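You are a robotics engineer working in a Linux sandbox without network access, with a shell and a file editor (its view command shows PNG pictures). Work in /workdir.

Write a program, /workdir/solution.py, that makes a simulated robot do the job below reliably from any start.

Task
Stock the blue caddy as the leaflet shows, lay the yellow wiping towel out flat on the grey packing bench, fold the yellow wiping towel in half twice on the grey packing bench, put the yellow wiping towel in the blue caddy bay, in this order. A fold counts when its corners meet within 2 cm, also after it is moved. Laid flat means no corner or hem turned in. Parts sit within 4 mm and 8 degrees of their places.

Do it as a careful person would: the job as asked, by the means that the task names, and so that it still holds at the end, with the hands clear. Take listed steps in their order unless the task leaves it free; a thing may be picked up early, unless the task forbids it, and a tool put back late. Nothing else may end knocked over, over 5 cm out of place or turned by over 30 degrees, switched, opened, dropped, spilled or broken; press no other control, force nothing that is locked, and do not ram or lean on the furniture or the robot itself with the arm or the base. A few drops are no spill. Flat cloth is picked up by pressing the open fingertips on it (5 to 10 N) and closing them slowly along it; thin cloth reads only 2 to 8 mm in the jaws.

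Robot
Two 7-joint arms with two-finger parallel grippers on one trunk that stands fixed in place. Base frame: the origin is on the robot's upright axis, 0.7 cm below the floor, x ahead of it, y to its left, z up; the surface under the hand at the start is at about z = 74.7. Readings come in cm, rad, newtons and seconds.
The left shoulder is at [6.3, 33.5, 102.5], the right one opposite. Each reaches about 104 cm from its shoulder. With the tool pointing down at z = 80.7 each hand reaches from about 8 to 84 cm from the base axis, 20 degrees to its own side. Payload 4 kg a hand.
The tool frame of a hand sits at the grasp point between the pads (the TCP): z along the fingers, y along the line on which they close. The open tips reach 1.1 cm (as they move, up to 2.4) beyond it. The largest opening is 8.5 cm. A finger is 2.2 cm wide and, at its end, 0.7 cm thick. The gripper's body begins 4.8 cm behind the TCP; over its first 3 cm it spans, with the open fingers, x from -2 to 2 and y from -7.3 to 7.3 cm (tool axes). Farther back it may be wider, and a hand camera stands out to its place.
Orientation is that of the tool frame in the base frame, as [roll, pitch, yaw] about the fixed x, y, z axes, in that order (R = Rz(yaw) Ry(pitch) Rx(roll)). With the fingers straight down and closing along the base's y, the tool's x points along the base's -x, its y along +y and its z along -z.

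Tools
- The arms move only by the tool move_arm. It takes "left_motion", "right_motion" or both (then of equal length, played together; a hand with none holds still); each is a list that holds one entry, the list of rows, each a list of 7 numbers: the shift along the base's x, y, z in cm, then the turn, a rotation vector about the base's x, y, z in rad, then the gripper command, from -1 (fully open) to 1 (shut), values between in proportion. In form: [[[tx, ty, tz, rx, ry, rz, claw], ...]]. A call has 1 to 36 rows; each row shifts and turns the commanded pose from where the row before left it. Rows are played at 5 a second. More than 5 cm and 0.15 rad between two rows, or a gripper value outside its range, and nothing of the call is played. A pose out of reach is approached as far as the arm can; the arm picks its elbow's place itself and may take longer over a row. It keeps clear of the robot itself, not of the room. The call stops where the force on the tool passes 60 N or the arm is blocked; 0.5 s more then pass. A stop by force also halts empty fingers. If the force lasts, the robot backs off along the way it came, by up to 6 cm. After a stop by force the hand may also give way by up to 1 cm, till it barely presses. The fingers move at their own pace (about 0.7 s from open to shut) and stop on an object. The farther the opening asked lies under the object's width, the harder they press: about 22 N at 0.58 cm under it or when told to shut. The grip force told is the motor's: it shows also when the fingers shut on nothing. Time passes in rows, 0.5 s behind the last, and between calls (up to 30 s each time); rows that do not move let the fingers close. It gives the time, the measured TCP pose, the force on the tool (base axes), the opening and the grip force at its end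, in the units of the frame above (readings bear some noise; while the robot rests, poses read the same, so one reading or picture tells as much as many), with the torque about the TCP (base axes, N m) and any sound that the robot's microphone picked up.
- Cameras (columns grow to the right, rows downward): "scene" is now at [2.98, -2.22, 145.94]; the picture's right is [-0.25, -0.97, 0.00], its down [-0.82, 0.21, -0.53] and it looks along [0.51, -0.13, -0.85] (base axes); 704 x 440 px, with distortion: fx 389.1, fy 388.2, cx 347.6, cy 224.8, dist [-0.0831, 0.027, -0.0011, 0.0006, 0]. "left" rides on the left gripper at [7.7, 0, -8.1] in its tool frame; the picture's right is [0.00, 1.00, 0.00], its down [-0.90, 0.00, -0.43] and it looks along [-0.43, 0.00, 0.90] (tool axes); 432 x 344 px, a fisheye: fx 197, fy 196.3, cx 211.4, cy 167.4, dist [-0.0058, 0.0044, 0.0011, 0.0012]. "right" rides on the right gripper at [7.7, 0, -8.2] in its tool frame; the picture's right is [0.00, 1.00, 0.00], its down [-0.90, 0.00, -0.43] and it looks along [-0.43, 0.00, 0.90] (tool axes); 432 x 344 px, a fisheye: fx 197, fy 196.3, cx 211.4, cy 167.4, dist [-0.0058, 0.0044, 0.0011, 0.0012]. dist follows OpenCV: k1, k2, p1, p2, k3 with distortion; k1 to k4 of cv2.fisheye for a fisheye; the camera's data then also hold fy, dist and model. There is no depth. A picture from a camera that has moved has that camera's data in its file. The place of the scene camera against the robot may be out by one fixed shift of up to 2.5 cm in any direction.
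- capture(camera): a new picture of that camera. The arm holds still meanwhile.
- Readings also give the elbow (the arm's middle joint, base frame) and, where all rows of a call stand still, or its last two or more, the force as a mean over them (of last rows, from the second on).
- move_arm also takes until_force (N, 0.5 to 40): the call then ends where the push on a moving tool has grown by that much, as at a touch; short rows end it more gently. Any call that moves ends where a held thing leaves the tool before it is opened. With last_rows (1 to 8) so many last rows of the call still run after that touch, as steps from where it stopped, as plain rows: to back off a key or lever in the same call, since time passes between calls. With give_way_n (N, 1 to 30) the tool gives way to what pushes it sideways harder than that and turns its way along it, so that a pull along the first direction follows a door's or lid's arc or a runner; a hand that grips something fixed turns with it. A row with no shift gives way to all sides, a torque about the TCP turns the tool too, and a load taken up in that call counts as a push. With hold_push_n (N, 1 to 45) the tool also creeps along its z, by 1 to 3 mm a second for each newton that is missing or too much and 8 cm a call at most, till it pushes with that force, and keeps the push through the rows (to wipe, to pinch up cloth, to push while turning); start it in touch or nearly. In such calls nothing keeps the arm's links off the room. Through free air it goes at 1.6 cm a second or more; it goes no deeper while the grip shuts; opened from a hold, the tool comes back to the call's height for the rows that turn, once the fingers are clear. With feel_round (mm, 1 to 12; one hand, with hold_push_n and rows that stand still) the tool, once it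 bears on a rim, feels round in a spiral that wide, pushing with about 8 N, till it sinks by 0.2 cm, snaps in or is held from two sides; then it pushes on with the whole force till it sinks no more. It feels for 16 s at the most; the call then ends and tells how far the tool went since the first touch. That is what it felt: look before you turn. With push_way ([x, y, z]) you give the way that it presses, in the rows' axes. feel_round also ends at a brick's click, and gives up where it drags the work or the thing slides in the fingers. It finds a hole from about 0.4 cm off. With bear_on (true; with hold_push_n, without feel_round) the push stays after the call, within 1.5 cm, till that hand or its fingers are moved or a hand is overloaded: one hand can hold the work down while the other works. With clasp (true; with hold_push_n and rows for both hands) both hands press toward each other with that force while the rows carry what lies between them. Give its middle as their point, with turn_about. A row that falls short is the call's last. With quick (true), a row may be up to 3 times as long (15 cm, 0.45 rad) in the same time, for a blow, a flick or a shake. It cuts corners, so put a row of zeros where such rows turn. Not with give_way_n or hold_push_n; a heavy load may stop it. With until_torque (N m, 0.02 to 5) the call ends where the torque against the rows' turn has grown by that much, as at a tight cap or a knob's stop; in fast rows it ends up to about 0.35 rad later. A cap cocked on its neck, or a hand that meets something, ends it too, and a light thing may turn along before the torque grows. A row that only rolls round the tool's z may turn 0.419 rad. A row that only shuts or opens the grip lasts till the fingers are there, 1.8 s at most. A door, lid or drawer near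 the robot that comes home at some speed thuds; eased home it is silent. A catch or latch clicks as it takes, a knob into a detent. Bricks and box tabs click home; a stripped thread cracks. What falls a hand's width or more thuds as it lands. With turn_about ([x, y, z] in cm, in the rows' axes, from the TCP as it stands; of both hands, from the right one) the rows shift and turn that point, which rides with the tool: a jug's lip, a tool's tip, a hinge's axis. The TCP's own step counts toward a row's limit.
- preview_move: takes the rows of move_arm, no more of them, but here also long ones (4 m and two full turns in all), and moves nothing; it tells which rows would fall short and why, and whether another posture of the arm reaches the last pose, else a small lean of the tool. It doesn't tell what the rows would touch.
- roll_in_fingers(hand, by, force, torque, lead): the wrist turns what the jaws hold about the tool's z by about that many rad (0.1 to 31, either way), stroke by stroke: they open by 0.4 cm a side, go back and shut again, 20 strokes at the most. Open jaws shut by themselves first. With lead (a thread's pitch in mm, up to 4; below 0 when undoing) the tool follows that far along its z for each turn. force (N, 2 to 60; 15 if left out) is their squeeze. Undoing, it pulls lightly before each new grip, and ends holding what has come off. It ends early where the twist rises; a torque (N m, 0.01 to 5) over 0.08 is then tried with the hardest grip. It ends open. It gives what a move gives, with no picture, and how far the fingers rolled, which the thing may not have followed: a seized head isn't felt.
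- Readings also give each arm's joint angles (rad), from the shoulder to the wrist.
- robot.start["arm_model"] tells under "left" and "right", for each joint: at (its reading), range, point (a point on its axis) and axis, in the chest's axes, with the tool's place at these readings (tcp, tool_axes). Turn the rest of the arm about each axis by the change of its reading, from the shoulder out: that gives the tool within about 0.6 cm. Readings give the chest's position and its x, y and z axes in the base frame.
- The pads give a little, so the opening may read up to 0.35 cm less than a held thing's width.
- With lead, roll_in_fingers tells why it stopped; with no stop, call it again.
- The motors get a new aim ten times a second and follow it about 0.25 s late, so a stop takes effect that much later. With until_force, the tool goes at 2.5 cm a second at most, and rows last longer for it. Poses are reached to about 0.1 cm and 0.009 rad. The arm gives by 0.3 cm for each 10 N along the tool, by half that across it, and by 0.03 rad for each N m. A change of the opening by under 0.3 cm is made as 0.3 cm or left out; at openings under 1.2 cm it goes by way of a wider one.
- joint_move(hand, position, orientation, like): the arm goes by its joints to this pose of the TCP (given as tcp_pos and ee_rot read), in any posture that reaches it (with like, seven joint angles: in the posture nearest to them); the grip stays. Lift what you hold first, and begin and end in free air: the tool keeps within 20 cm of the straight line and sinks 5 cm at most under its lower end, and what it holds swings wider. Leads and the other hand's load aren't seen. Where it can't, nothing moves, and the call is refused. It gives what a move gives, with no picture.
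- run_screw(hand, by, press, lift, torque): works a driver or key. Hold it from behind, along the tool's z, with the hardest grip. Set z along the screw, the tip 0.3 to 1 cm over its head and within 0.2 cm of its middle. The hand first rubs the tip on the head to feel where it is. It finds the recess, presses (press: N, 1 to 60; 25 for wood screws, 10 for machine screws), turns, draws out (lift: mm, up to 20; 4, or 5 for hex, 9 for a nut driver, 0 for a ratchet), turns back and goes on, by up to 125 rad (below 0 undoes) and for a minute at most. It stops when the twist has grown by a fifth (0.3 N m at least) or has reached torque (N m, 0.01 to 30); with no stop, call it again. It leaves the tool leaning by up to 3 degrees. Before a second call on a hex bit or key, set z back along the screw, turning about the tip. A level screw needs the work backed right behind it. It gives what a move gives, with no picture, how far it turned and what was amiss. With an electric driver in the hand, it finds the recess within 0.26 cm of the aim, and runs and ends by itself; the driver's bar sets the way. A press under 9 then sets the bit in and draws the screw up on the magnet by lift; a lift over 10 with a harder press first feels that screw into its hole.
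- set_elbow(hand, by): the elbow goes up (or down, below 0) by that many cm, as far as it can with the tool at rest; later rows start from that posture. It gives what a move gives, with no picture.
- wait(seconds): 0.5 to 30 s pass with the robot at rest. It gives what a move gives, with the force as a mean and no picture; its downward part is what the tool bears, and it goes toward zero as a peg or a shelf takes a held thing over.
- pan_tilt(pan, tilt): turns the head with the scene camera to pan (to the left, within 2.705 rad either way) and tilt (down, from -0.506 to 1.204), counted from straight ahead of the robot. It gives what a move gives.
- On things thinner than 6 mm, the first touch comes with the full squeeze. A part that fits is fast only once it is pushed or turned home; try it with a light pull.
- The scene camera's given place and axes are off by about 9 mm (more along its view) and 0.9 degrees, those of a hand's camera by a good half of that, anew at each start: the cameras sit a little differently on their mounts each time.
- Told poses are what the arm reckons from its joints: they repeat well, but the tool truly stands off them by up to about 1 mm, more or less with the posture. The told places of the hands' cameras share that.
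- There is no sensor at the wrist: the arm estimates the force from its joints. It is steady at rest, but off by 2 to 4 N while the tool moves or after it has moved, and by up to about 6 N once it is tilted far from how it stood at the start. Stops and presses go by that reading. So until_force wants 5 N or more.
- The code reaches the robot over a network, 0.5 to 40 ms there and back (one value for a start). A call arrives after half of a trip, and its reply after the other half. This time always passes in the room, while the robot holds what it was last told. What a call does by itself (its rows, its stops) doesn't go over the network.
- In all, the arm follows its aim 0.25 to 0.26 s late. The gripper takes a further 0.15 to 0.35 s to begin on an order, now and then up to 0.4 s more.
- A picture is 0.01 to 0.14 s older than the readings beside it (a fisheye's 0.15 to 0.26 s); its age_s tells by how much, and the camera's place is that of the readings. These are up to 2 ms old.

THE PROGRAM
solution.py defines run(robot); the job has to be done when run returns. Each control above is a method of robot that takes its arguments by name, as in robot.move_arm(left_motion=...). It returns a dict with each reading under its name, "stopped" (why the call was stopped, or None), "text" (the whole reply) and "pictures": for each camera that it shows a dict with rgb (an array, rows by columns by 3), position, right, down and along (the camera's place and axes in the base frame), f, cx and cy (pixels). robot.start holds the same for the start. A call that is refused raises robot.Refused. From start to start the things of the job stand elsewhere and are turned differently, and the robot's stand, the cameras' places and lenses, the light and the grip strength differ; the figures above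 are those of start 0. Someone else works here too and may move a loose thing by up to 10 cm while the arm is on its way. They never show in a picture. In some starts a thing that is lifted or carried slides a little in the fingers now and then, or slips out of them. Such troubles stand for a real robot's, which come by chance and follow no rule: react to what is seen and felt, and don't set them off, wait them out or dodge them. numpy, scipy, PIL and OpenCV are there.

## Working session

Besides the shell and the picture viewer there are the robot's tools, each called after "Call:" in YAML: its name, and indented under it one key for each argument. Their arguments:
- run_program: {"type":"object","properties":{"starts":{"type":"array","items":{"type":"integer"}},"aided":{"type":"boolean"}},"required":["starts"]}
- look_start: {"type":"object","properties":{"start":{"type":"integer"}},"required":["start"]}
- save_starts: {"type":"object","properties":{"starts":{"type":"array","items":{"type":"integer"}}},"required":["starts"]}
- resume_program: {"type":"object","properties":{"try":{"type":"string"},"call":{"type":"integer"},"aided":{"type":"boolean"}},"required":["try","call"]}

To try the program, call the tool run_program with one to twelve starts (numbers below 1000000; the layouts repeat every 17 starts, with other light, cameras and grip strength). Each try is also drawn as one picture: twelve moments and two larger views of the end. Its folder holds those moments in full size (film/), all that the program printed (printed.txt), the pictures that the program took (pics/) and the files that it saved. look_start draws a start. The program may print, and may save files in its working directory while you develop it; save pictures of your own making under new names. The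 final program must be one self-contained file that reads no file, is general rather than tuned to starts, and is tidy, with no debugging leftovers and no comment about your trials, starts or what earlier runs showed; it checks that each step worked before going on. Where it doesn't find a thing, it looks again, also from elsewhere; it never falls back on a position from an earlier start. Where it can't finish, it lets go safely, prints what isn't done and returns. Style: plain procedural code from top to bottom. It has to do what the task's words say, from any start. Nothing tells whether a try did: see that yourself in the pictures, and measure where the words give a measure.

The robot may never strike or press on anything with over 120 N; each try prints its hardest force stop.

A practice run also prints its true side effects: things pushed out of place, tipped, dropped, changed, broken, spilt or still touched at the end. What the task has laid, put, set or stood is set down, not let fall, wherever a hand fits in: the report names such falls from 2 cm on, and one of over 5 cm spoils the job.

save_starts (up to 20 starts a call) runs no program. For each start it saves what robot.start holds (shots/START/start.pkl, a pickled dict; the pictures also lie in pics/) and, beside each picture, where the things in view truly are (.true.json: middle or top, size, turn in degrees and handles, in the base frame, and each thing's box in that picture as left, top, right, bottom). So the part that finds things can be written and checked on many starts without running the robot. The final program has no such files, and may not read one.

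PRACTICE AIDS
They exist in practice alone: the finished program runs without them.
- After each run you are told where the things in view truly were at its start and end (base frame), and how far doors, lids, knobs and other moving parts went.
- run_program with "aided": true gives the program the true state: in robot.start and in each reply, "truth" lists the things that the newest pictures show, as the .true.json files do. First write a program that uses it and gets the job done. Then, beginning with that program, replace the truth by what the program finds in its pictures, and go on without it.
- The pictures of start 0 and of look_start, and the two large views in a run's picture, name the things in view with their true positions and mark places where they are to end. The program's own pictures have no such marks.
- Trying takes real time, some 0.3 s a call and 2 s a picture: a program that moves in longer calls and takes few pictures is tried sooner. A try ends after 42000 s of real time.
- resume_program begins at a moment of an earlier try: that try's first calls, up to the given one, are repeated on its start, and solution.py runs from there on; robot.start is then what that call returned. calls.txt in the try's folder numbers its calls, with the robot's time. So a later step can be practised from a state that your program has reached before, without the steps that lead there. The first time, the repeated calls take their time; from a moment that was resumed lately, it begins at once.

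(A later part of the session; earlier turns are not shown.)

View /workdir/v/a.png

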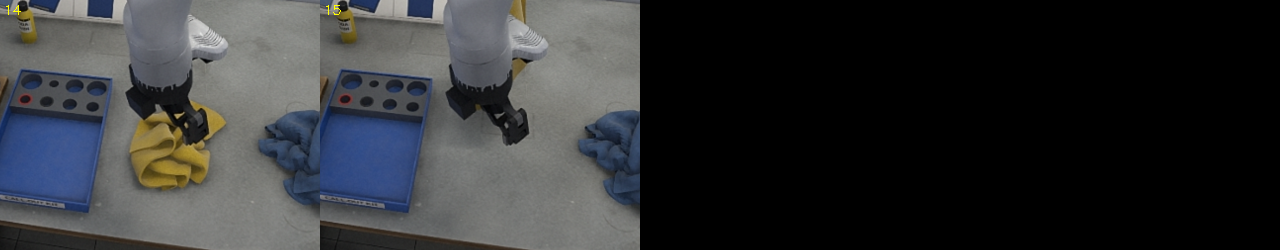

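```bash
cd /workdir && ls && wc -l src/*.py dev/*.py && cat mk.sh && cat src/p1_head.py src/p2_arm.py
```

```text
build.py
dev
mk.sh
pics
runs
shots
solution.py
src
start0
t.py
tab.py
v
   138 src/p1_head.py
   241 src/p2_arm.py
   186 src/p3_cam.py
   248 src/p4_room.py
   228 src/p5_items.py
   270 src/p6_stock.py
   215 src/p7_towel.py
    12 src/p9_run.py
    63 dev/base0.py
    12 dev/d1.py
     4 dev/d2.py
     6 dev/d3.py
    21 dev/e1.py
    17 dev/e2.py
    17 dev/e3.py
    17 dev/e4.py
    19 dev/e5.py
    16 dev/e6.py
    20 dev/e7.py
    36 dev/fit_caddy_geometry.py
    65 dev/harness.py
    54 dev/kin0.py
   117 dev/lib0.py
    16 dev/mont.py
    40 dev/off.py
    30 dev/traces.py
    11 dev/tv.py
  2119 total
#!/bin/bash
# ./mk.sh [dev script]  : dev build with harness;  ./mk.sh final : the final program
cd /workdir
if [ "$1" = final ]; then cat src/p*.py > solution.py; else python3 - "$1" <<'P'
import glob,sys
s=''.join(open(f).read() for f in sorted(glob.glob('src/p*.py')))+(open(sys.argv[1]).read() if sys.argv[1] else '')
s+=open('dev/harness.py').read().replace("exec(open('/workdir/dev/traces.py').read())",open('dev/traces.py').read())
open('solution.py','w').write(s)
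P
fi
python3 -c "import ast;ast.parse(open('/workdir/solution.py').read())"
"""Stock the call-out caddy, then lay out, fold and stow the yellow towel.

Lengths are in cm, angles in rad unless a name says degrees.  All planning is
done in the bench frame, which is measured anew at every start: its origin is
on the bench top under the caddy's middle, x runs from the bay to the holes,
y to the left and z up.
"""
import itertools

import cv2
import numpy as np
from scipy.spatial.transform import Rotation

HANDS = ("left", "right")
UP = np.array([0.0, 0.0, 1.0])
WIDEST = 8.5
NOMINAL_BENCH_HEIGHT = 74.2

# The caddy in its own axes: half size, heights, and where the insert begins.
CADDY_HALF = (16.5, 11.1)
CADDY_FLOOR, INSERT_TOP, CADDY_RIM, INSERT_FRONT = 0.5, 3.13, 3.6, 5.17
STAND_HALF, STAND_TOP = (15.5, 7.2), 1.9

# The leaflet's steps in order: each part and its hole (x, y, radius seen from above).
HOLES = {
    "hydrometer": (13.15, 2.19, 1.08),
    "water bottle": (13.15, 7.55, 2.47),
    "grease tub": (13.15, -7.9, 2.3),
    "soda bottle": (13.15, -2.7, 2.1),
    "minus adapter": (7.56, 2.6, 1.58),
    "plus adapter": (7.56, 7.6, 1.14),
    "fuse tube": (7.56, -7.9, 1.39),
    "brush": (7.56, -2.7, 1.6),
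}

# All parts are round: (height, radius, colour of the face that ends there), from the foot up.
PROFILES = {
    "hydrometer": [(0, 0.98, "white"), (4.6, 0.98, "white"), (5.8, 0.97, "green"), (7.0, 0.97, "yellow"),
                   (8.2, 0.98, "red"), (10.1, 1.0, "white"), (10.1, 1.12, "red"), (11.9, 1.81, "red"),
                   (13.75, 1.39, "red"), (14.4, 0, "red")],
    "water bottle": [(0, 2.38, "white"), (10.25, 2.42, "white"), (11.8, 1.16, "white"), (13.42, 1.17, "blue"),
                     (13.42, 0, "blue")],
    "grease tub": [(0, 2.06, "green"), (5.33, 2.21, "green"), (5.33, 0, "green")],
    "soda bottle": [(0, 1.92, "yellow"), (8.1, 1.97, "yellow"), (9.83, 1.13, "yellow"), (11.4, 1.16, "black"),
                    (11.4, 0, "black")],
    "minus adapter": [(0, 1.0, "black"), (2.97, 1.06, "black"), (2.97, 0.88, "black"), (4.75, 0.8, "brass"),
                      (4.75, 0, "brass")],
    "plus adapter": [(0, 1.0, "red"), (2.97, 1.07, "red"), (2.97, 0.88, "red"), (4.77, 0.81, "brass"),
                     (4.77, 0, "brass")],
    "fuse tube": [(0, 1.16, "orange"), (6.64, 1.31, "orange"), (6.64, 0, "orange")],
    "brush": [(0, 1.44, "steel"), (4.0, 1.48, "steel"), (4.0, 1.38, "steel"), (8.0, 1.32, "steel"),
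              (8.6, 1.02, "steel"), (8.6, 0, "steel")],
}

# Colours as the shares of red and green (each with its spread) and a range of
# brightness, where the room's grey has the brightness 1.
COLOURS = {
    "red": (0.59, 0.09, 0.22, 0.04, 0.25, 3.0),
    "orange": (0.56, 0.055, 0.305, 0.022, 0.3, 3.0),
    "brass": (0.495, 0.045, 0.37, 0.02, 0.3, 3.0),
    "yellow": (0.475, 0.05, 0.4, 0.025, 0.4, 3.0),
    "towel": (0.52, 0.085, 0.385, 0.035, 0.12, 3.0),
    "green": (0.27, 0.06, 0.47, 0.06, 0.2, 3.0),
    "blue": (0.19, 0.055, 0.3, 0.04, 0.3, 3.0),
    "wood": (0.42, 0.035, 0.338, 0.02, 0.4, 3.0),
    "black": (0.34, 0.08, 0.333, 0.05, 0.0, 0.4),
    "white": (0.333, 0.035, 0.333, 0.025, 0.7, 3.0),
    "steel": (0.337, 0.07, 0.333, 0.03, 0.35, 3.0),
    "insert": (0.33, 0.03, 0.333, 0.02, 0.3, 0.8),
}

# What has been measured so far; filled in by run().
S = {}


class Trouble(Exception):
    """A step did not work out."""


# ---------------------------------------------------------------- geometry

def vec(*values):
    return np.array(values, float)


def length(v):
    return np.sqrt(np.sum(np.square(v), -1))


def unit(v):
    v = np.asarray(v)
    return v / (length(v)[..., None] + 1e-9)


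def turn(rotation_vector):
    return cv2.Rodrigues(np.asarray(rotation_vector, float))[0]


def turn_of(matrix):
    return Rotation.from_matrix(matrix).as_rotvec()


def yawed(angle):
    return turn(UP * angle)


def wrapped(angle):
    return (angle + np.pi) % (2 * np.pi) - np.pi


def heading(v):
    return np.arctan2(v[1], v[0])


def tool_down(yaw_degrees, lean_degrees=0.0):
    """Tool orientation with level jaws.  At yaw 0 the camera is on the -x side;
    a positive lean tips the wrist toward the camera's side."""
    lean = turn([0.0, -np.radians(lean_degrees), 0.0])
    return yawed(np.radians(yaw_degrees)) @ lean @ np.diag([-1.0, 1.0, -1.0])


def circle(count):
    angles = np.arange(count) * 2 * np.pi / count
    return np.c_[np.cos(angles), np.sin(angles)]


def grid(*axes):
    return np.stack(np.meshgrid(*axes, indexing="ij"), -1).astype(float)


def to_base(p):
    return S["origin"] + p @ S["axes"].T


def to_bench(p):
    return (np.asarray(p, float) - S["origin"]) @ S["axes"]


# -------------------------------------------------------------------- arms

FINGER_BLOCKS = 9
ARM_RADIUS, AMPLE_ROOM = 6.5, 3.0
TALLEST, CLEAR_HEIGHT = 15.0, 21.0
SWIVELS = (0.0, 0.4, -0.4, 0.8, -0.8, 1.2, -1.2)


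def prism(half_width, outline, middle=0.0):
    """Corners of a block with the given (y, z) outline, in tool axes."""
    return np.array([(middle + s * half_width, y, z) for s in (-1, 1) for y, z in outline])


def oblong(half_width, low, high):
    return [(-half_width, low), (half_width, low), (half_width, high), (-half_width, high)]


def tip_reach(width):
    """How far the fingertips reach beyond the TCP at an opening."""
    return np.sqrt(5.715 ** 2 - (width / 2 - 0.6) ** 2) - 3.3


def hand_blocks(width):
    """The hand as convex blocks; the first FINGER_BLOCKS show in its own camera."""
    w, tip = width / 2, tip_reach(width)
    knuckle = (6.3 + 0.28 * w - 0.025 * w * w, -6.6 - 0.72 * w)
    blocks = []
    for s in (-1, 1):
        for half_width, outline in (
                (1.1, [(w, tip), (w + 0.75, tip), (w + 1.3, tip - 1.2), (w + 1.3, tip - 4.5), (w, tip - 4.5)]),
                (1.4, [(w + 0.3, tip - 4.1), (w + 3.1, tip - 4.7), (w + 3.2, tip - 5.8), (w + 0.3, tip - 5.6)]),
                (1.5, [(w + 1.9, tip - 5.2), (w + 3.2, tip - 4.9), knuckle, (3.6, -9.0)]),
                (2.0, [(w + 0.1, tip - 4.4), (w + 1.4, tip - 4.6), (2.2, -8.2), (0.5, -7.8)])):
            blocks.append(prism(half_width, [(s * y, z) for y, z in outline]))
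    blocks.append(prism(1.9, [(-2.2, -5.2), (2.2, -5.2), (4.2, -8.6), (3.8, -11.0), (-3.8, -11.0), (-4.2, -8.6)]))
    blocks.append(prism(1.7, oblong(1.6, -12.0, -8.2), 8.4))
    blocks.append(prism(1.8, oblong(1.2, -13.2, -10.8), 5.3))
    blocks.append(prism(1.3, oblong(1.8, -12.8, -8.8), -4.4))
    blocks.append(prism(2.5, oblong(4.8, -18.0, -14.2), 6.0))
    for radius, low, high in ((3.9, -16.0, -10.6), (4.2, -26.0, -16.0), (6.0, -36.0, -26.0)):
        blocks.append(np.array([(radius * x, radius * y, z) for z in (low, high) for x, y in circle(10)]))
    return blocks


def hand_cloud(width):
    """Points all over the hand, in tool axes."""
    key = round(2 * width)
    if key not in S["clouds"]:
        blocks = hand_blocks(key / 2)
        t = np.linspace(0, 1, 7)[:, None, None, None]
        points = np.vstack(blocks + [(t * b[:, None] + (1 - t) * b[None]).reshape(-1, 3) for b in blocks])
        cell = np.select([points[:, 2] > -2.5, points[:, 2] > -14], [0.7, 1.3], 2.6)[:, None]
        kept = np.unique(np.c_[np.floor(points / cell), cell], axis=0, return_index=True)[1]
        S["clouds"][key] = points[kept]
    return S["clouds"][key]


def pose(hand):
    reading = S["reading"]
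    R = Rotation.from_euler("xyz", reading[hand + "_ee_rot"]).as_matrix()
    return to_bench(reading[hand + "_tcp_pos"]), S["axes"].T @ R


def opening(hand):
    return S["reading"][hand + "_grip_width"]


def joint_angles(hand):
    return np.array(S["reading"][hand + "_joint angles"], float)


def arm_frames(hand, q):
    """The TCP's pose and the joints' places and axes at the joint angles q."""
    model = S["arms"][hand]
    R, t, joints, axes = S["axes"].T, to_bench(S["reading"]["chest position"]), [], []
    for point, axis, angle in zip(model["point"], model["axis"], q - model["at"]):
        joints.append(R @ point + t)
        axes.append(R @ axis)
        step = turn(axis * angle)
        R, t = R @ step, t + R @ (point - step @ point)
    return R @ model["tcp"] + t, R @ model["tool_axes"].T, np.array(joints), np.array(axes)


def solve_arm(hand, q, p, R, free=(0, 1, 2, 3, 4, 5, 6)):
    """Joint angles near q for a pose, or None."""
    q, free = np.array(q, float), list(free)
    for _ in range(25):
        at, axes_now, joints, axes = arm_frames(hand, q)
        error = np.r_[(p - at) / 40, cv2.Rodrigues(R @ axes_now.T)[0][:, 0]]
        if length(error) < 0.002:
            return q
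        slopes = np.vstack([np.cross(axes, at - joints).T / 40, axes.T])[:, free]
        step = slopes.T @ np.linalg.solve(slopes @ slopes.T + 0.002 * np.eye(6), error)
        q[free] += step / max(1, np.abs(step).max() / 0.5)
    return None


def posture(hand, p, R, swivel):
    """Elbow-up joint angles for a pose, with the third joint at swivel, or None."""
    model = S["arms"][hand]
    wrist = to_base(p - 31 * R[:, 2]) - model["point"][1]
    q = vec(heading(wrist) * np.sign(model["axis"][0, 2]), 0.5, 0, 1.5, 0, 1.1, 0)
    _, axes_now, _, axes = arm_frames(hand, q)
    q[6] = heading(R[:, 0] @ axes_now) * np.sign(axes[6] @ axes_now[:, 2])
    for angle in (0.0, swivel):
        q[2] = angle
        q = solve_arm(hand, q, p, R, (0, 1, 3, 4, 5, 6))
        if q is None:
            return None
    return wrapped(q)


def arm_ease(hand, q):
    """The arm's room in cm: from the wall, from the bench and (scaled) from its joints' ends."""
    if q is None:
        return -np.inf
    joints = arm_frames(hand, q)[2][3:5]
    low, high = S["arms"][hand]["range"].T
    return min(S["wall"] - joints[:, 1].max() - ARM_RADIUS, joints[:, 2].min() - TALLEST - ARM_RADIUS,
               25 * np.minimum(q - low, high - q).min() - 1, 15 * (q[3] - 0.55), 20 * (abs(q[5]) - 0.15))


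def between(start, end, step=4.0, turn_step=0.13):
    """Evenly spaced poses on the straight way from one pose to another."""
    shift, rotation = end[0] - start[0], turn_of(end[1] @ start[1].T)
    count = int(max(length(shift) / step, length(rotation) / turn_step)) + 1
    return [(start[0] + shift * k / count, turn(rotation * k / count) @ start[1]) for k in range(1, count + 1)]


def path_ease(hand, q, poses):
    """The least room that the arm has on straight ways through the poses, beginning at q."""
    least = arm_ease(hand, q)
    for start, end in zip(poses, poses[1:]):
        for p, R in between(start, end, 6.0, 0.25):
            if least < 0:
                return least
            q = solve_arm(hand, q, p, R)
            least = min(least, arm_ease(hand, q))
    return least


def best_posture(hand, poses):
    """Joint angles at the first pose from which the arm can go through all, and its room."""
    best = None, -np.inf
    for swivel in SWIVELS:
        q = posture(hand, *poses[0][:2], swivel)
        best = max(best, (q, path_ease(hand, q, poses)), key=lambda option: option[1])
        if best[1] > AMPLE_ROOM + 1:
            break
    return best


def command(name, **arguments):
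    robot = S["robot"]
    try:
        S["reading"] = getattr(robot, name)(**arguments)
    except robot.Refused as refusal:
        raise Trouble(f"{name} was refused: {refusal}") from None
    return S["reading"]["stopped"]


def glide(paths, step=4.0, rest=0, **options):
    """Move hands on straight lines through waypoints (position, orientation[, opening]).

    With until_force, returns whether the move ended at a touch.
    """
    at, rows = {hand: pose(hand) for hand in paths}, {hand: [] for hand in paths}
    for waypoints in zip(*paths.values()):
        count = max(len(between(at[hand], goal, step)) for hand, goal in zip(paths, waypoints))
        shares = np.r_[0.3, 0.7, np.ones(count - 2), 0.7, 0.3] if count > 2 else np.ones(count)
        for hand, goal in zip(paths, waypoints):
            S["jaws"][hand] = goal[2] if len(goal) > 2 else S["jaws"][hand]
            change = np.ravel([goal[0] - at[hand][0], turn_of(goal[1] @ at[hand][1].T)] @ S["axes"].T) / count
            rows[hand] += [np.r_[share * change, 1 - 2 * S["jaws"][hand] / WIDEST].tolist() for share in shares]
            at[hand] = goal
    for hand in paths:
        rows[hand] += [[0.0] * 6 + rows[hand][-1][6:]] * rest
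    for first in range(0, len(rows[hand]), 36):
        stopped = command("move_arm", **{h + "_motion": [rows[h][first:first + 36]] for h in paths}, **options)
        if stopped and "as much as was asked" in stopped:
            return True
        if stopped:
            raise Trouble(f"a move was stopped: {stopped}")
        if "out of reach" in S["reading"]["text"]:
            raise Trouble("a pose was out of reach")
    if any(length(pose(hand)[0] - at[hand][0]) > 1.5 for hand in paths):
        raise Trouble("a hand fell short")
    return False


def shift_hand(hand, by, step=4.0, **options):
    p, R = pose(hand)
    return glide({hand: [(p + by, R)]}, step, **options)


def set_jaws(hands, *widths):
    glide({hand: [(*pose(hand), width) for width in widths] for hand in hands}, rest=1)


def hand_room(poses, width=WIDEST):
    """The least distance between the hand and its surroundings over some poses."""
    return min(room_distance(p + hand_cloud(width) @ R.T).min() for p, R in poses)


def swing_room(hand, start, end):
    """The least room that hand and arm have on an even move of all joints."""
    way = np.linspace(start, end, int(np.abs(end - start).max() / 0.12) + 3)[1:-1]
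    return min(hand_room([arm_frames(hand, q)[:2] for q in way], opening(hand)),
               min(S["wall"] - ARM_RADIUS - arm_frames(hand, q)[2][3, 1] for q in way))


def swing(hand, q, p, R):
    angles = Rotation.from_matrix(S["axes"] @ R).as_euler("xyz")
    stopped = command("joint_move", hand=hand, position=to_base(p).tolist(), orientation=angles.tolist(),
                      like=q.tolist())
    if stopped:
        raise Trouble(f"a move was stopped: {stopped}")


def travel(hand, poses):
    """Take an empty hand through free air to the first pose, in a posture that suits all of them."""
    here, goal = pose(hand), poses[0][:2]
    q, ease = best_posture(hand, poses)
    if ease < 0:
        raise Trouble(f"the {hand} hand cannot reach {np.round(goal[0])}")
    needed = min(hand_room([here, goal], opening(hand)) - 0.3, 1.5)
    if (path_ease(hand, joint_angles(hand), [here] + poses) >= min(ease, AMPLE_ROOM) - 0.5
            and hand_room(between(here, goal), opening(hand)) > needed):
        glide({hand: [goal]}, rest=1)
        return
    if swing_room(hand, joint_angles(hand), q) < min(needed, ease):
        detour = vec(-4, 0 if hand == "left" else -35, 32), tool_down(150)
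        swing(hand, best_posture(hand, [detour])[0], *detour)
    swing(hand, q, *goal)


def rise(hand, height=CLEAR_HEIGHT):
    if pose(hand)[0][2] < height - 0.5:
        shift_hand(hand, UP * (height - pose(hand)[0][2]))
```

```bash
cd /workdir && cat src/p7_towel.py src/p9_run.py dev/d3.py dev/harness.py
```

```text
# --------------------------------------------------------- seeing the towel

TOWEL, CELL = 30.0, 0.2


def flat_way(degrees):
    return yawed(np.radians(degrees))[:, 0]


def outlines(views, colour, height=0.3):
    """Outlines (anticlockwise, points CELL apart, largest first) of what has a colour in every view that sees it."""
    corner = vec(S["front"] - 10, -85, height)
    ground = corner + grid(np.arange(0, 80, CELL), np.arange(0, 110, CELL), [0])[:, :, 0]
    agreed, seen_at_all = np.ones(ground.shape[:2], np.float32), False
    for view in views:
        pixels = project(view, ground.astype(np.float32))
        seen = in_sight(view, pixels)
        agreed = np.where(seen, np.minimum(agreed, sample(colour_map(view, colour), pixels)), agreed)
        seen_at_all = seen_at_all | seen
    mask = (cv2.GaussianBlur(agreed * seen_at_all, (0, 0), 0.8) > 0.5).astype(np.uint8)
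    found = []
    for contour in sorted(cv2.findContours(mask, cv2.RETR_EXTERNAL, cv2.CHAIN_APPROX_NONE)[0], key=cv2.contourArea):
        if cv2.contourArea(contour) * CELL ** 2 > 60:
            cells = cv2.approxPolyDP(contour, 0.7, True)[:, 0, ::-1]
            points = corner + CELL * np.c_[cells, np.zeros(len(cells))][[*range(len(cells)), 0]]
            along = np.r_[0, np.cumsum(length(np.diff(points, axis=0)))]
            found.insert(0, np.transpose([np.interp(np.arange(0, along[-1], CELL), along, c) for c in points.T]))
    return found


def area(outline):
    return cv2.contourArea(outline[:, :2].astype(np.float32))


def corner_angles(outline, span):
    """At each point of an outline, the inner angle in degrees between the points span before and after."""
    ahead, behind = (np.roll(outline, -k * round(span / CELL), 0) - outline for k in (1, -1))
    return np.degrees(heading(behind.T) - heading(ahead.T)) % 360


def corners_of(outline):
    """The outline's tips as (how unlike a flat corner, place, way inward), the best first."""
    angles = np.array([corner_angles(outline, span) for span in (1.4, 2.6, 4.0)])
    mean, reach = angles.mean(0), round(3 / CELL)
    tips = (mean < 140) & (mean <= np.min([np.roll(mean, k) for k in range(-reach, reach + 1)], 0))
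    inward = unit(unit(np.roll(outline, reach, 0) - outline) + unit(np.roll(outline, -reach, 0) - outline))
    unlike = np.abs(angles - [[100], [95], [93]]).mean(0)
    return sorted([(unlike[k], outline[k] * [1, 1, 0], inward[k]) for k in np.flatnonzero(tips)], key=lambda c: c[0])


def see_towel(middle=None):
    """The towel's outline, seen by the head and by the left hand from above."""
    middle = S["site"] if middle is None else middle
    for offset in ((0, 0), (0, 18), (15, 0)):
        views = tour([(middle[0] + offset[0] - 5, middle[1] + offset[1] + 5, 21, 135, -15)]) + [look("scene")]
        found = outlines(views, "towel")
        if found:
            return found[0]
    raise Trouble("the towel is not to be seen")


def choose_site():
    """Find room for the open towel on the bench, right of the caddy and clear of other laundry."""
    views = tour([(-5, -25, 24, 135, -10)]) + [look("scene")]
    refit_caddy(views)
    caddy = on_caddy(grid(np.linspace(-1, 1, 12) * CADDY_HALF[0], [-CADDY_HALF[1]], [0]).reshape(-1, 3))
    heaps = [heap for heap in outlines(views, "blue") if heap[:, 1].mean() < caddy[:, 1].min()]
    circles = [cv2.minEnclosingCircle(heap[:, :2].astype(np.float32)) for heap in heaps]
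    S["heaps"] = [(vec(*middle, 0), radius - 1.5) for middle, radius in circles]
    others, options = np.vstack(heaps + [np.zeros((0, 3))]), []
    for x in S["front"] + TOWEL / 2 + np.arange(2.5, 12):
        left = caddy[np.abs(caddy[:, 0] - x) < TOWEL / 2 + 2, 1].min()
        right = others[np.abs(others[:, 0] - x) < TOWEL / 2, 1].max(initial=left - TOWEL - 6)
        options.append((min(left - right, TOWEL + 1) - 0.1 * x, x, min((left + right) / 2, left - TOWEL / 2 - 1.5)))
    S["site"] = vec(*max(options)[1:], 0)


# ------------------------------------------------------- handling the towel

PINCH_WIDTH, WRIST_LENGTH, WRIST_REACH = 3.4, 31.0, 68.5


def tip_pose(hand, point, R):
    """The tool pose with the shut fingertips' lowest edge at a point, tipped toward the shoulder if it is too far."""
    shoulder = arm_frames(hand, joint_angles(hand))[2][1]
    for angle in np.arange(0, 1.3, 0.04):
        tilted = turn(unit(np.cross(UP, shoulder - point)) * angle) @ R
        p = point - tip_reach(0.0) * tilted[:, 2] + PAD * np.clip(5 * tilted[2, 0], -1, 1) * tilted[:, 0]
        if length(p - WRIST_LENGTH * tilted[:, 2] - shoulder) < WRIST_REACH:
            break
    return p, tilted


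def track_poses(hand, grip, track):
    """Tool poses along a track of (point, heading of the cloth in degrees); grip is the orientation at heading 0."""
    return [tip_pose(hand, point, yawed(np.radians(degrees)) @ grip) for point, degrees in track]


def plan_pinch(hand, track, ridge=0.0):
    """An orientation in which a hand can pinch at a track's first point and follow the track, or None.

    The pinched ridge is to run at about ridge degrees to the cloth's heading.
    """
    point, degrees = track[0]
    options = itertools.product((0, 15, -15, 30, -30, 45, -45, 70, -70, 90), (180, 0), range(-48, 49, 8))
    for _, skew, flip, lean in sorted((abs(s) + 1.5 * abs(n) - f / 90, s, f, n) for s, f, n in options):
        grip = tool_down(ridge + skew + flip, lean)
        poses = track_poses(hand, grip, [(point + 14 * UP, degrees)] + track)
        lifted = [(p + 1.5 * UP, R) for p, R in poses]
        if (abs(poses[1][1][2, 1]) < 0.01 and hand_room(lifted, PINCH_WIDTH) > 0.9
                and hand_room(lifted, PINCH_WIDTH) > 0.9 and best_posture(hand, poses)[1] > 0.5):
            return grip
    return None


def pinch(tracks, ridge=0.0, width=PINCH_WIDTH, thickest=0.65):
    """Pinch up the towel at the first point of each hand's track."""
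    grips = {hand: plan_pinch(hand, track, ridge) for hand, track in tracks.items()}
    if any(grip is None for grip in grips.values()):
        raise Trouble("the towel cannot be reached there")
    for hand, track in tracks.items():
        point, degrees = track[0]
        set_jaws([hand], width)
        travel(hand, track_poses(hand, grips[hand], [(point + 14 * UP, degrees)] + track))
    for hand, track in tracks.items():
        p, R = track_poses(hand, grips[hand], track[:1])[0]
        for force in (6, 8):
            glide({hand: [(p + 2.0 * UP, R, width)]}, step=3.0, rest=1)
            glide({hand: [(p - 1.0 * UP, R)]}, step=0.25, until_force=force)
            set_jaws([hand], 0.75 * width, 0.5 * width, 0.25 * width, 0.0)
            if opening(hand) > 0.1:
                break
        S["pinched"][hand] = grips[hand]
        if not 0.1 < opening(hand) < thickest:
            raise Trouble(f"the {hand} hand pinched {opening(hand):.2f} cm of towel")


def carry(tracks, step=2.0, rest=0):
    """Move the pinched places of the towel along tracks."""
    glide({hand: track_poses(hand, S["pinched"][hand], track) for hand, track in tracks.items()}, step, rest)
    if any(opening(hand) < 0.08 for hand in tracks):
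        raise Trouble("the towel slipped out of the fingers")


def release(hands, width=PINCH_WIDTH):
    set_jaws(hands, width / 2, width)
    glide({hand: [(pose(hand)[0] + 3 * UP, pose(hand)[1])] for hand in hands}, step=1.0)
    glide({hand: [tip_pose(hand, pose(hand)[0] * [1, 1, 0] + 17 * UP, pose(hand)[1])] for hand in hands})
    for hand in hands:
        S["pinched"].pop(hand, None)


def laying(end, degrees, drop, cloth_heading, end_height=0.7):
    """A track that lays down cloth which hangs by drop, so that it stretches from end toward degrees."""
    return [(end + share * drop * flat_way(degrees) + max(height * drop, end_height) * UP, cloth_heading)
            for share, height in ((1.1, 1.1), (1.05, 0.95), (0.7, 0.55), (0.3, 0.22), (0.0, 0.0))]


# ------------------------------------------------------ laying the towel out

INSET = 2.2


def square_tracks(side):
    """Tracks on which the hands lay the towel out by two corners, which end near (side -1) or far (side 1)."""
    half, tracks = TOWEL / 2 - INSET / np.sqrt(2), {}
    for hand, across in zip(HANDS, (1, -1)):
        corner = vec(side * half, across * (half - 0.3), 0)
        tracks[hand] = laying(S["site"] + corner, 90 + 90 * side, TOWEL, np.degrees(heading(-corner)))
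    return tracks


def corner_start(corner, height):
    """The beginning of a track that lifts a corner."""
    _, place, inward = corner
    return [(place + INSET * inward + z * UP, np.degrees(heading(inward))) for z in (0, height)]


def unfurl(corner):
    """From one corner of a heap, get two neighbouring corners into the hands and lay the towel out.

    Hung from a corner, the towel shows the opposite one.  Held by the first corner
    and a point beside the opposite one, it lies in two unequal halves, and a
    neighbour of the first corner sticks out alone.
    """
    site, square = S["site"], square_tracks(-1)
    anchor = site + vec(-12, -14, 0)
    trail = corner_start(corner, 12) + [(site + vec(8, 0, 30), 70), (site + vec(14, 4, 44), 30),
                                        (site + vec(12, 3, 38), 30), (site + vec(-14, -10, 8), 30)]
    halves = {"right": [(anchor + vec(0, 8, 22), 20)] + laying(anchor, 100, 22, 12, 2.0),
              "left": laying(anchor + 32.5 * flat_way(10), 100, 22, 10, 2.0)}
    pinch({"right": trail + halves["right"] + square["right"]})
    carry({"right": trail[1:4]}, step=3.0, rest=3)
    carry({"right": trail[4:]})

    outline = see_towel(site + vec(10, 8, 0))
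    tail = np.argmax((outline - anchor) @ flat_way(30))
    before, hem, after = (outline[(tail - round(k / CELL)) % len(outline)] * [1, 1, 0] for k in (10, 8, 6))
    point = hem + 1.2 * np.cross(UP, unit(after - before))
    start = [(point, 30), (halves["right"][0][0] + 29 * flat_way(15), 20)]
    pinch({"left": start + halves["left"]}, np.degrees(heading(after - before)) + 60)
    carry({"left": start[1:] + halves["left"][:1], "right": halves["right"][:2]}, rest=3)
    carry({"left": halves["left"][1:], "right": halves["right"][2:]})
    release(["left"])

    tips = [tip for tip in corners_of(see_towel(site + vec(4, 6, 0))) if abs(length(tip[1] - anchor) - TOWEL + 2) < 4]
    if not tips:
        raise Trouble("no second corner shows")
    start = corner_start(max(tips, key=lambda tip: heading(tip[1] - anchor)), 20)
    pinch({"left": start + square["left"]})
    carry({"left": start[1:] + square["left"][:1], "right": [(anchor + 20 * UP, 30)] + square["right"][:1]}, rest=4)
    carry({hand: square[hand][1:] for hand in HANDS})
    release(HANDS)


# ------------------------------------------------------------------ the job

def begin(robot):
    S.clear()
    S.update(robot=robot, reading=robot.start, origin=vec(0, 0, NOMINAL_BENCH_HEIGHT), axes=np.eye(3),
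             mount={camera: np.zeros(6) for camera in HANDS + ("scene",)}, jaws={hand: WIDEST for hand in HANDS},
             caddy=np.zeros(3), stand=None, parts={}, stocked=[], hold=None, clouds={},
             wall=999.0, front=-999.0, back=999.0, heaps=[], pinched={},
             arms={hand: {key: np.array(value, float) for key, value in robot.start["arm_model"][hand].items()}
                   for hand in HANDS})


def prep(robot):
    begin(robot); find_caddy(); park("right"); measure_frame(); park("left"); aim_head()
    S.update(wall=32.6,front=-20.4,back=39.2,stand=vec(-.5,21.2,0),stocked=list(HOLES),parts={n:(seat(n),UP) for n in HOLES})
    choose_site(); log('SITE',S['site'],S['heaps'])
def dev_run(robot):
    prep(robot); c=corners_of(see_towel()); log(c[:4]); unfurl(c[0]); park('right'); o=see_towel(); log(area(o),corners_of(o)); mark()

# ===== development harness (not part of the final program) =====
import pickle as _pk, time as _time, os as _os, copy as _copy, traceback as _tb, builtins as _bi, json as _json
np.set_printoptions(precision=2,suppress=True,linewidth=200)
_D={'n':0,'pic':0,'truth':{}}
_NAMES={'hydrometer':'bulb hydrometer','water bottle':'top-up water bottle','grease tub':'terminal grease tub','soda bottle':'soda wash bottle','minus adapter':'minus post adapter','plus adapter':'plus post adapter','fuse tube':'spare fuse tube','brush':'terminal brush'}
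def _fmt(a):
    if isinstance(a,(float,np.floating)): return f'{a:.2f}'
    if isinstance(a,(tuple,list)): return '('+' '.join(_fmt(b) for b in a)+')'
    if isinstance(a,dict): return 'view%s'%a.get('n') if 'rgb' in a else '{'+' '.join(f'{k}:{_fmt(v)}' for k,v in a.items())+'}'
    if isinstance(a,np.ndarray) and a.shape==(3,3): return 'R(%.0f,%.0f,%.0f)'%(np.degrees(heading(a[:,1]))-90,np.degrees(np.arctan2(a[2,0]*-1,-a[2,2])),np.degrees(np.arcsin(a[2,1].clip(-1,1))))
    if isinstance(a,np.ndarray) and a.size>16: return 'arr%s'%(a.shape,)
    if callable(a): return a.__name__
    return ' '.join(str(a).split())
def log(*a):
    if 'f' not in _D: _D['f']=open('log.txt','w')
    _bi.print(*[_fmt(x) for x in a],file=_D['f'],flush=True)
def print(*a): log('PRINT',*a); _bi.print(*a)
def _state(): return _copy.deepcopy({k:v for k,v in S.items() if k not in('robot','clouds')})
def true_part(name):
    t=_D['truth'].get(_NAMES[name])
    return None if t is None else (to_bench(t['centre']),t['tilt'],t['yaw'])
class _Robot:
    def __init__(s,r): s.r=r; s.start=r.start; s.Refused=r.Refused
    def __getattr__(s,name):
        def f(**k):
            _D['n']+=1
            if _D['n']>_D.get('limit',700) or _time.time()-_D.setdefault('t0',_time.time())>2400: raise RuntimeError('dev limit')
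            try: r=getattr(s.r,name)(**k)
            except s.Refused as e: log('!! REFUSED',_D['n'],name,str(e)); raise
            if name=='capture':
                _D['truth'].update({t['name']:t for t in r.get('truth') or []}); _D['last_truth']=r.get('truth'); return r
            hands=[h for h in HANDS if h+'_motion' in k or k.get('hand')==h]
            old=S['reading']; S['reading']=r
            log('   #%d'%_D['n'],name[:5],'t%.0f'%r['time_s'],*[x for h in hands for x in (h[0],*pose(h),'F',np.round(r[h+'_wrist_force']).astype(int),'w',opening(h),'q3',joint_angles(h)[2],'ey',to_bench(r[h+'_elbow'])[1])],{a:b for a,b in k.items() if a.startswith(('until','hold','feel','give'))} or '')
            S['reading']=old
            x=[l for l in r['text'].split('\n') if not l.startswith(('time_s','left_','right_','chest','head pan','taken','left joints allow','right joints allow','stops so far')) and 'as was asked' not in l]
            if x: log('!! NOTE',_D['n'],' | '.join(x))
            return r
        return f
_make_view=make_view
def make_view(camera,picture):
    _D['pic']+=1; v=_make_view(camera,picture); v['n']=_D['pic']
    p=dict(picture); p['rgb']=cv2.imencode('.png',p['rgb'])[1]
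    _pk.dump((camera,p,_state(),_D.get('last_truth')),open('v%03d.pkl'%_D['pic'],'wb')); log('   #%d pic'%_D['n'],_D['pic'],camera)
    return v
def _trace(name,args=9,mark=False):
    if name not in globals(): return
    g=globals()[name]
    def f(*a,**k):
        t=_time.process_time()
        if mark:
            log('>>',name,*a[:args],'at call',_D['n']); _pk.dump(_state(),open('ck%d.pkl'%_D['n'],'wb'))
        try: r=g(*a,**k)
        except Trouble as e: log('!! TROUBLE in',name,str(e)); raise
        log(' =',name,*a[:args],'->',r,'[%.1fs]'%(_time.process_time()-t)); return r
    f.__name__=name; globals()[name]=f
exec(open('/workdir/dev/traces.py').read())
_run=globals().get('dev_run') or run
def run(robot):
    try: _run(_Robot(robot))
    except Exception as e: log('!! CRASH',_tb.format_exc()[-900:]); _bi.print('CRASH',repr(e)[:100])
def resume(robot,folder,call):
    S.clear(); S.update(_pk.load(open(f'/workdir/runs/{folder}/ck{call}.pkl','rb')),robot=robot,clouds={}); _D['n']=call
    if 'left_tcp_pos' in robot.start: S['reading']=robot.start
```

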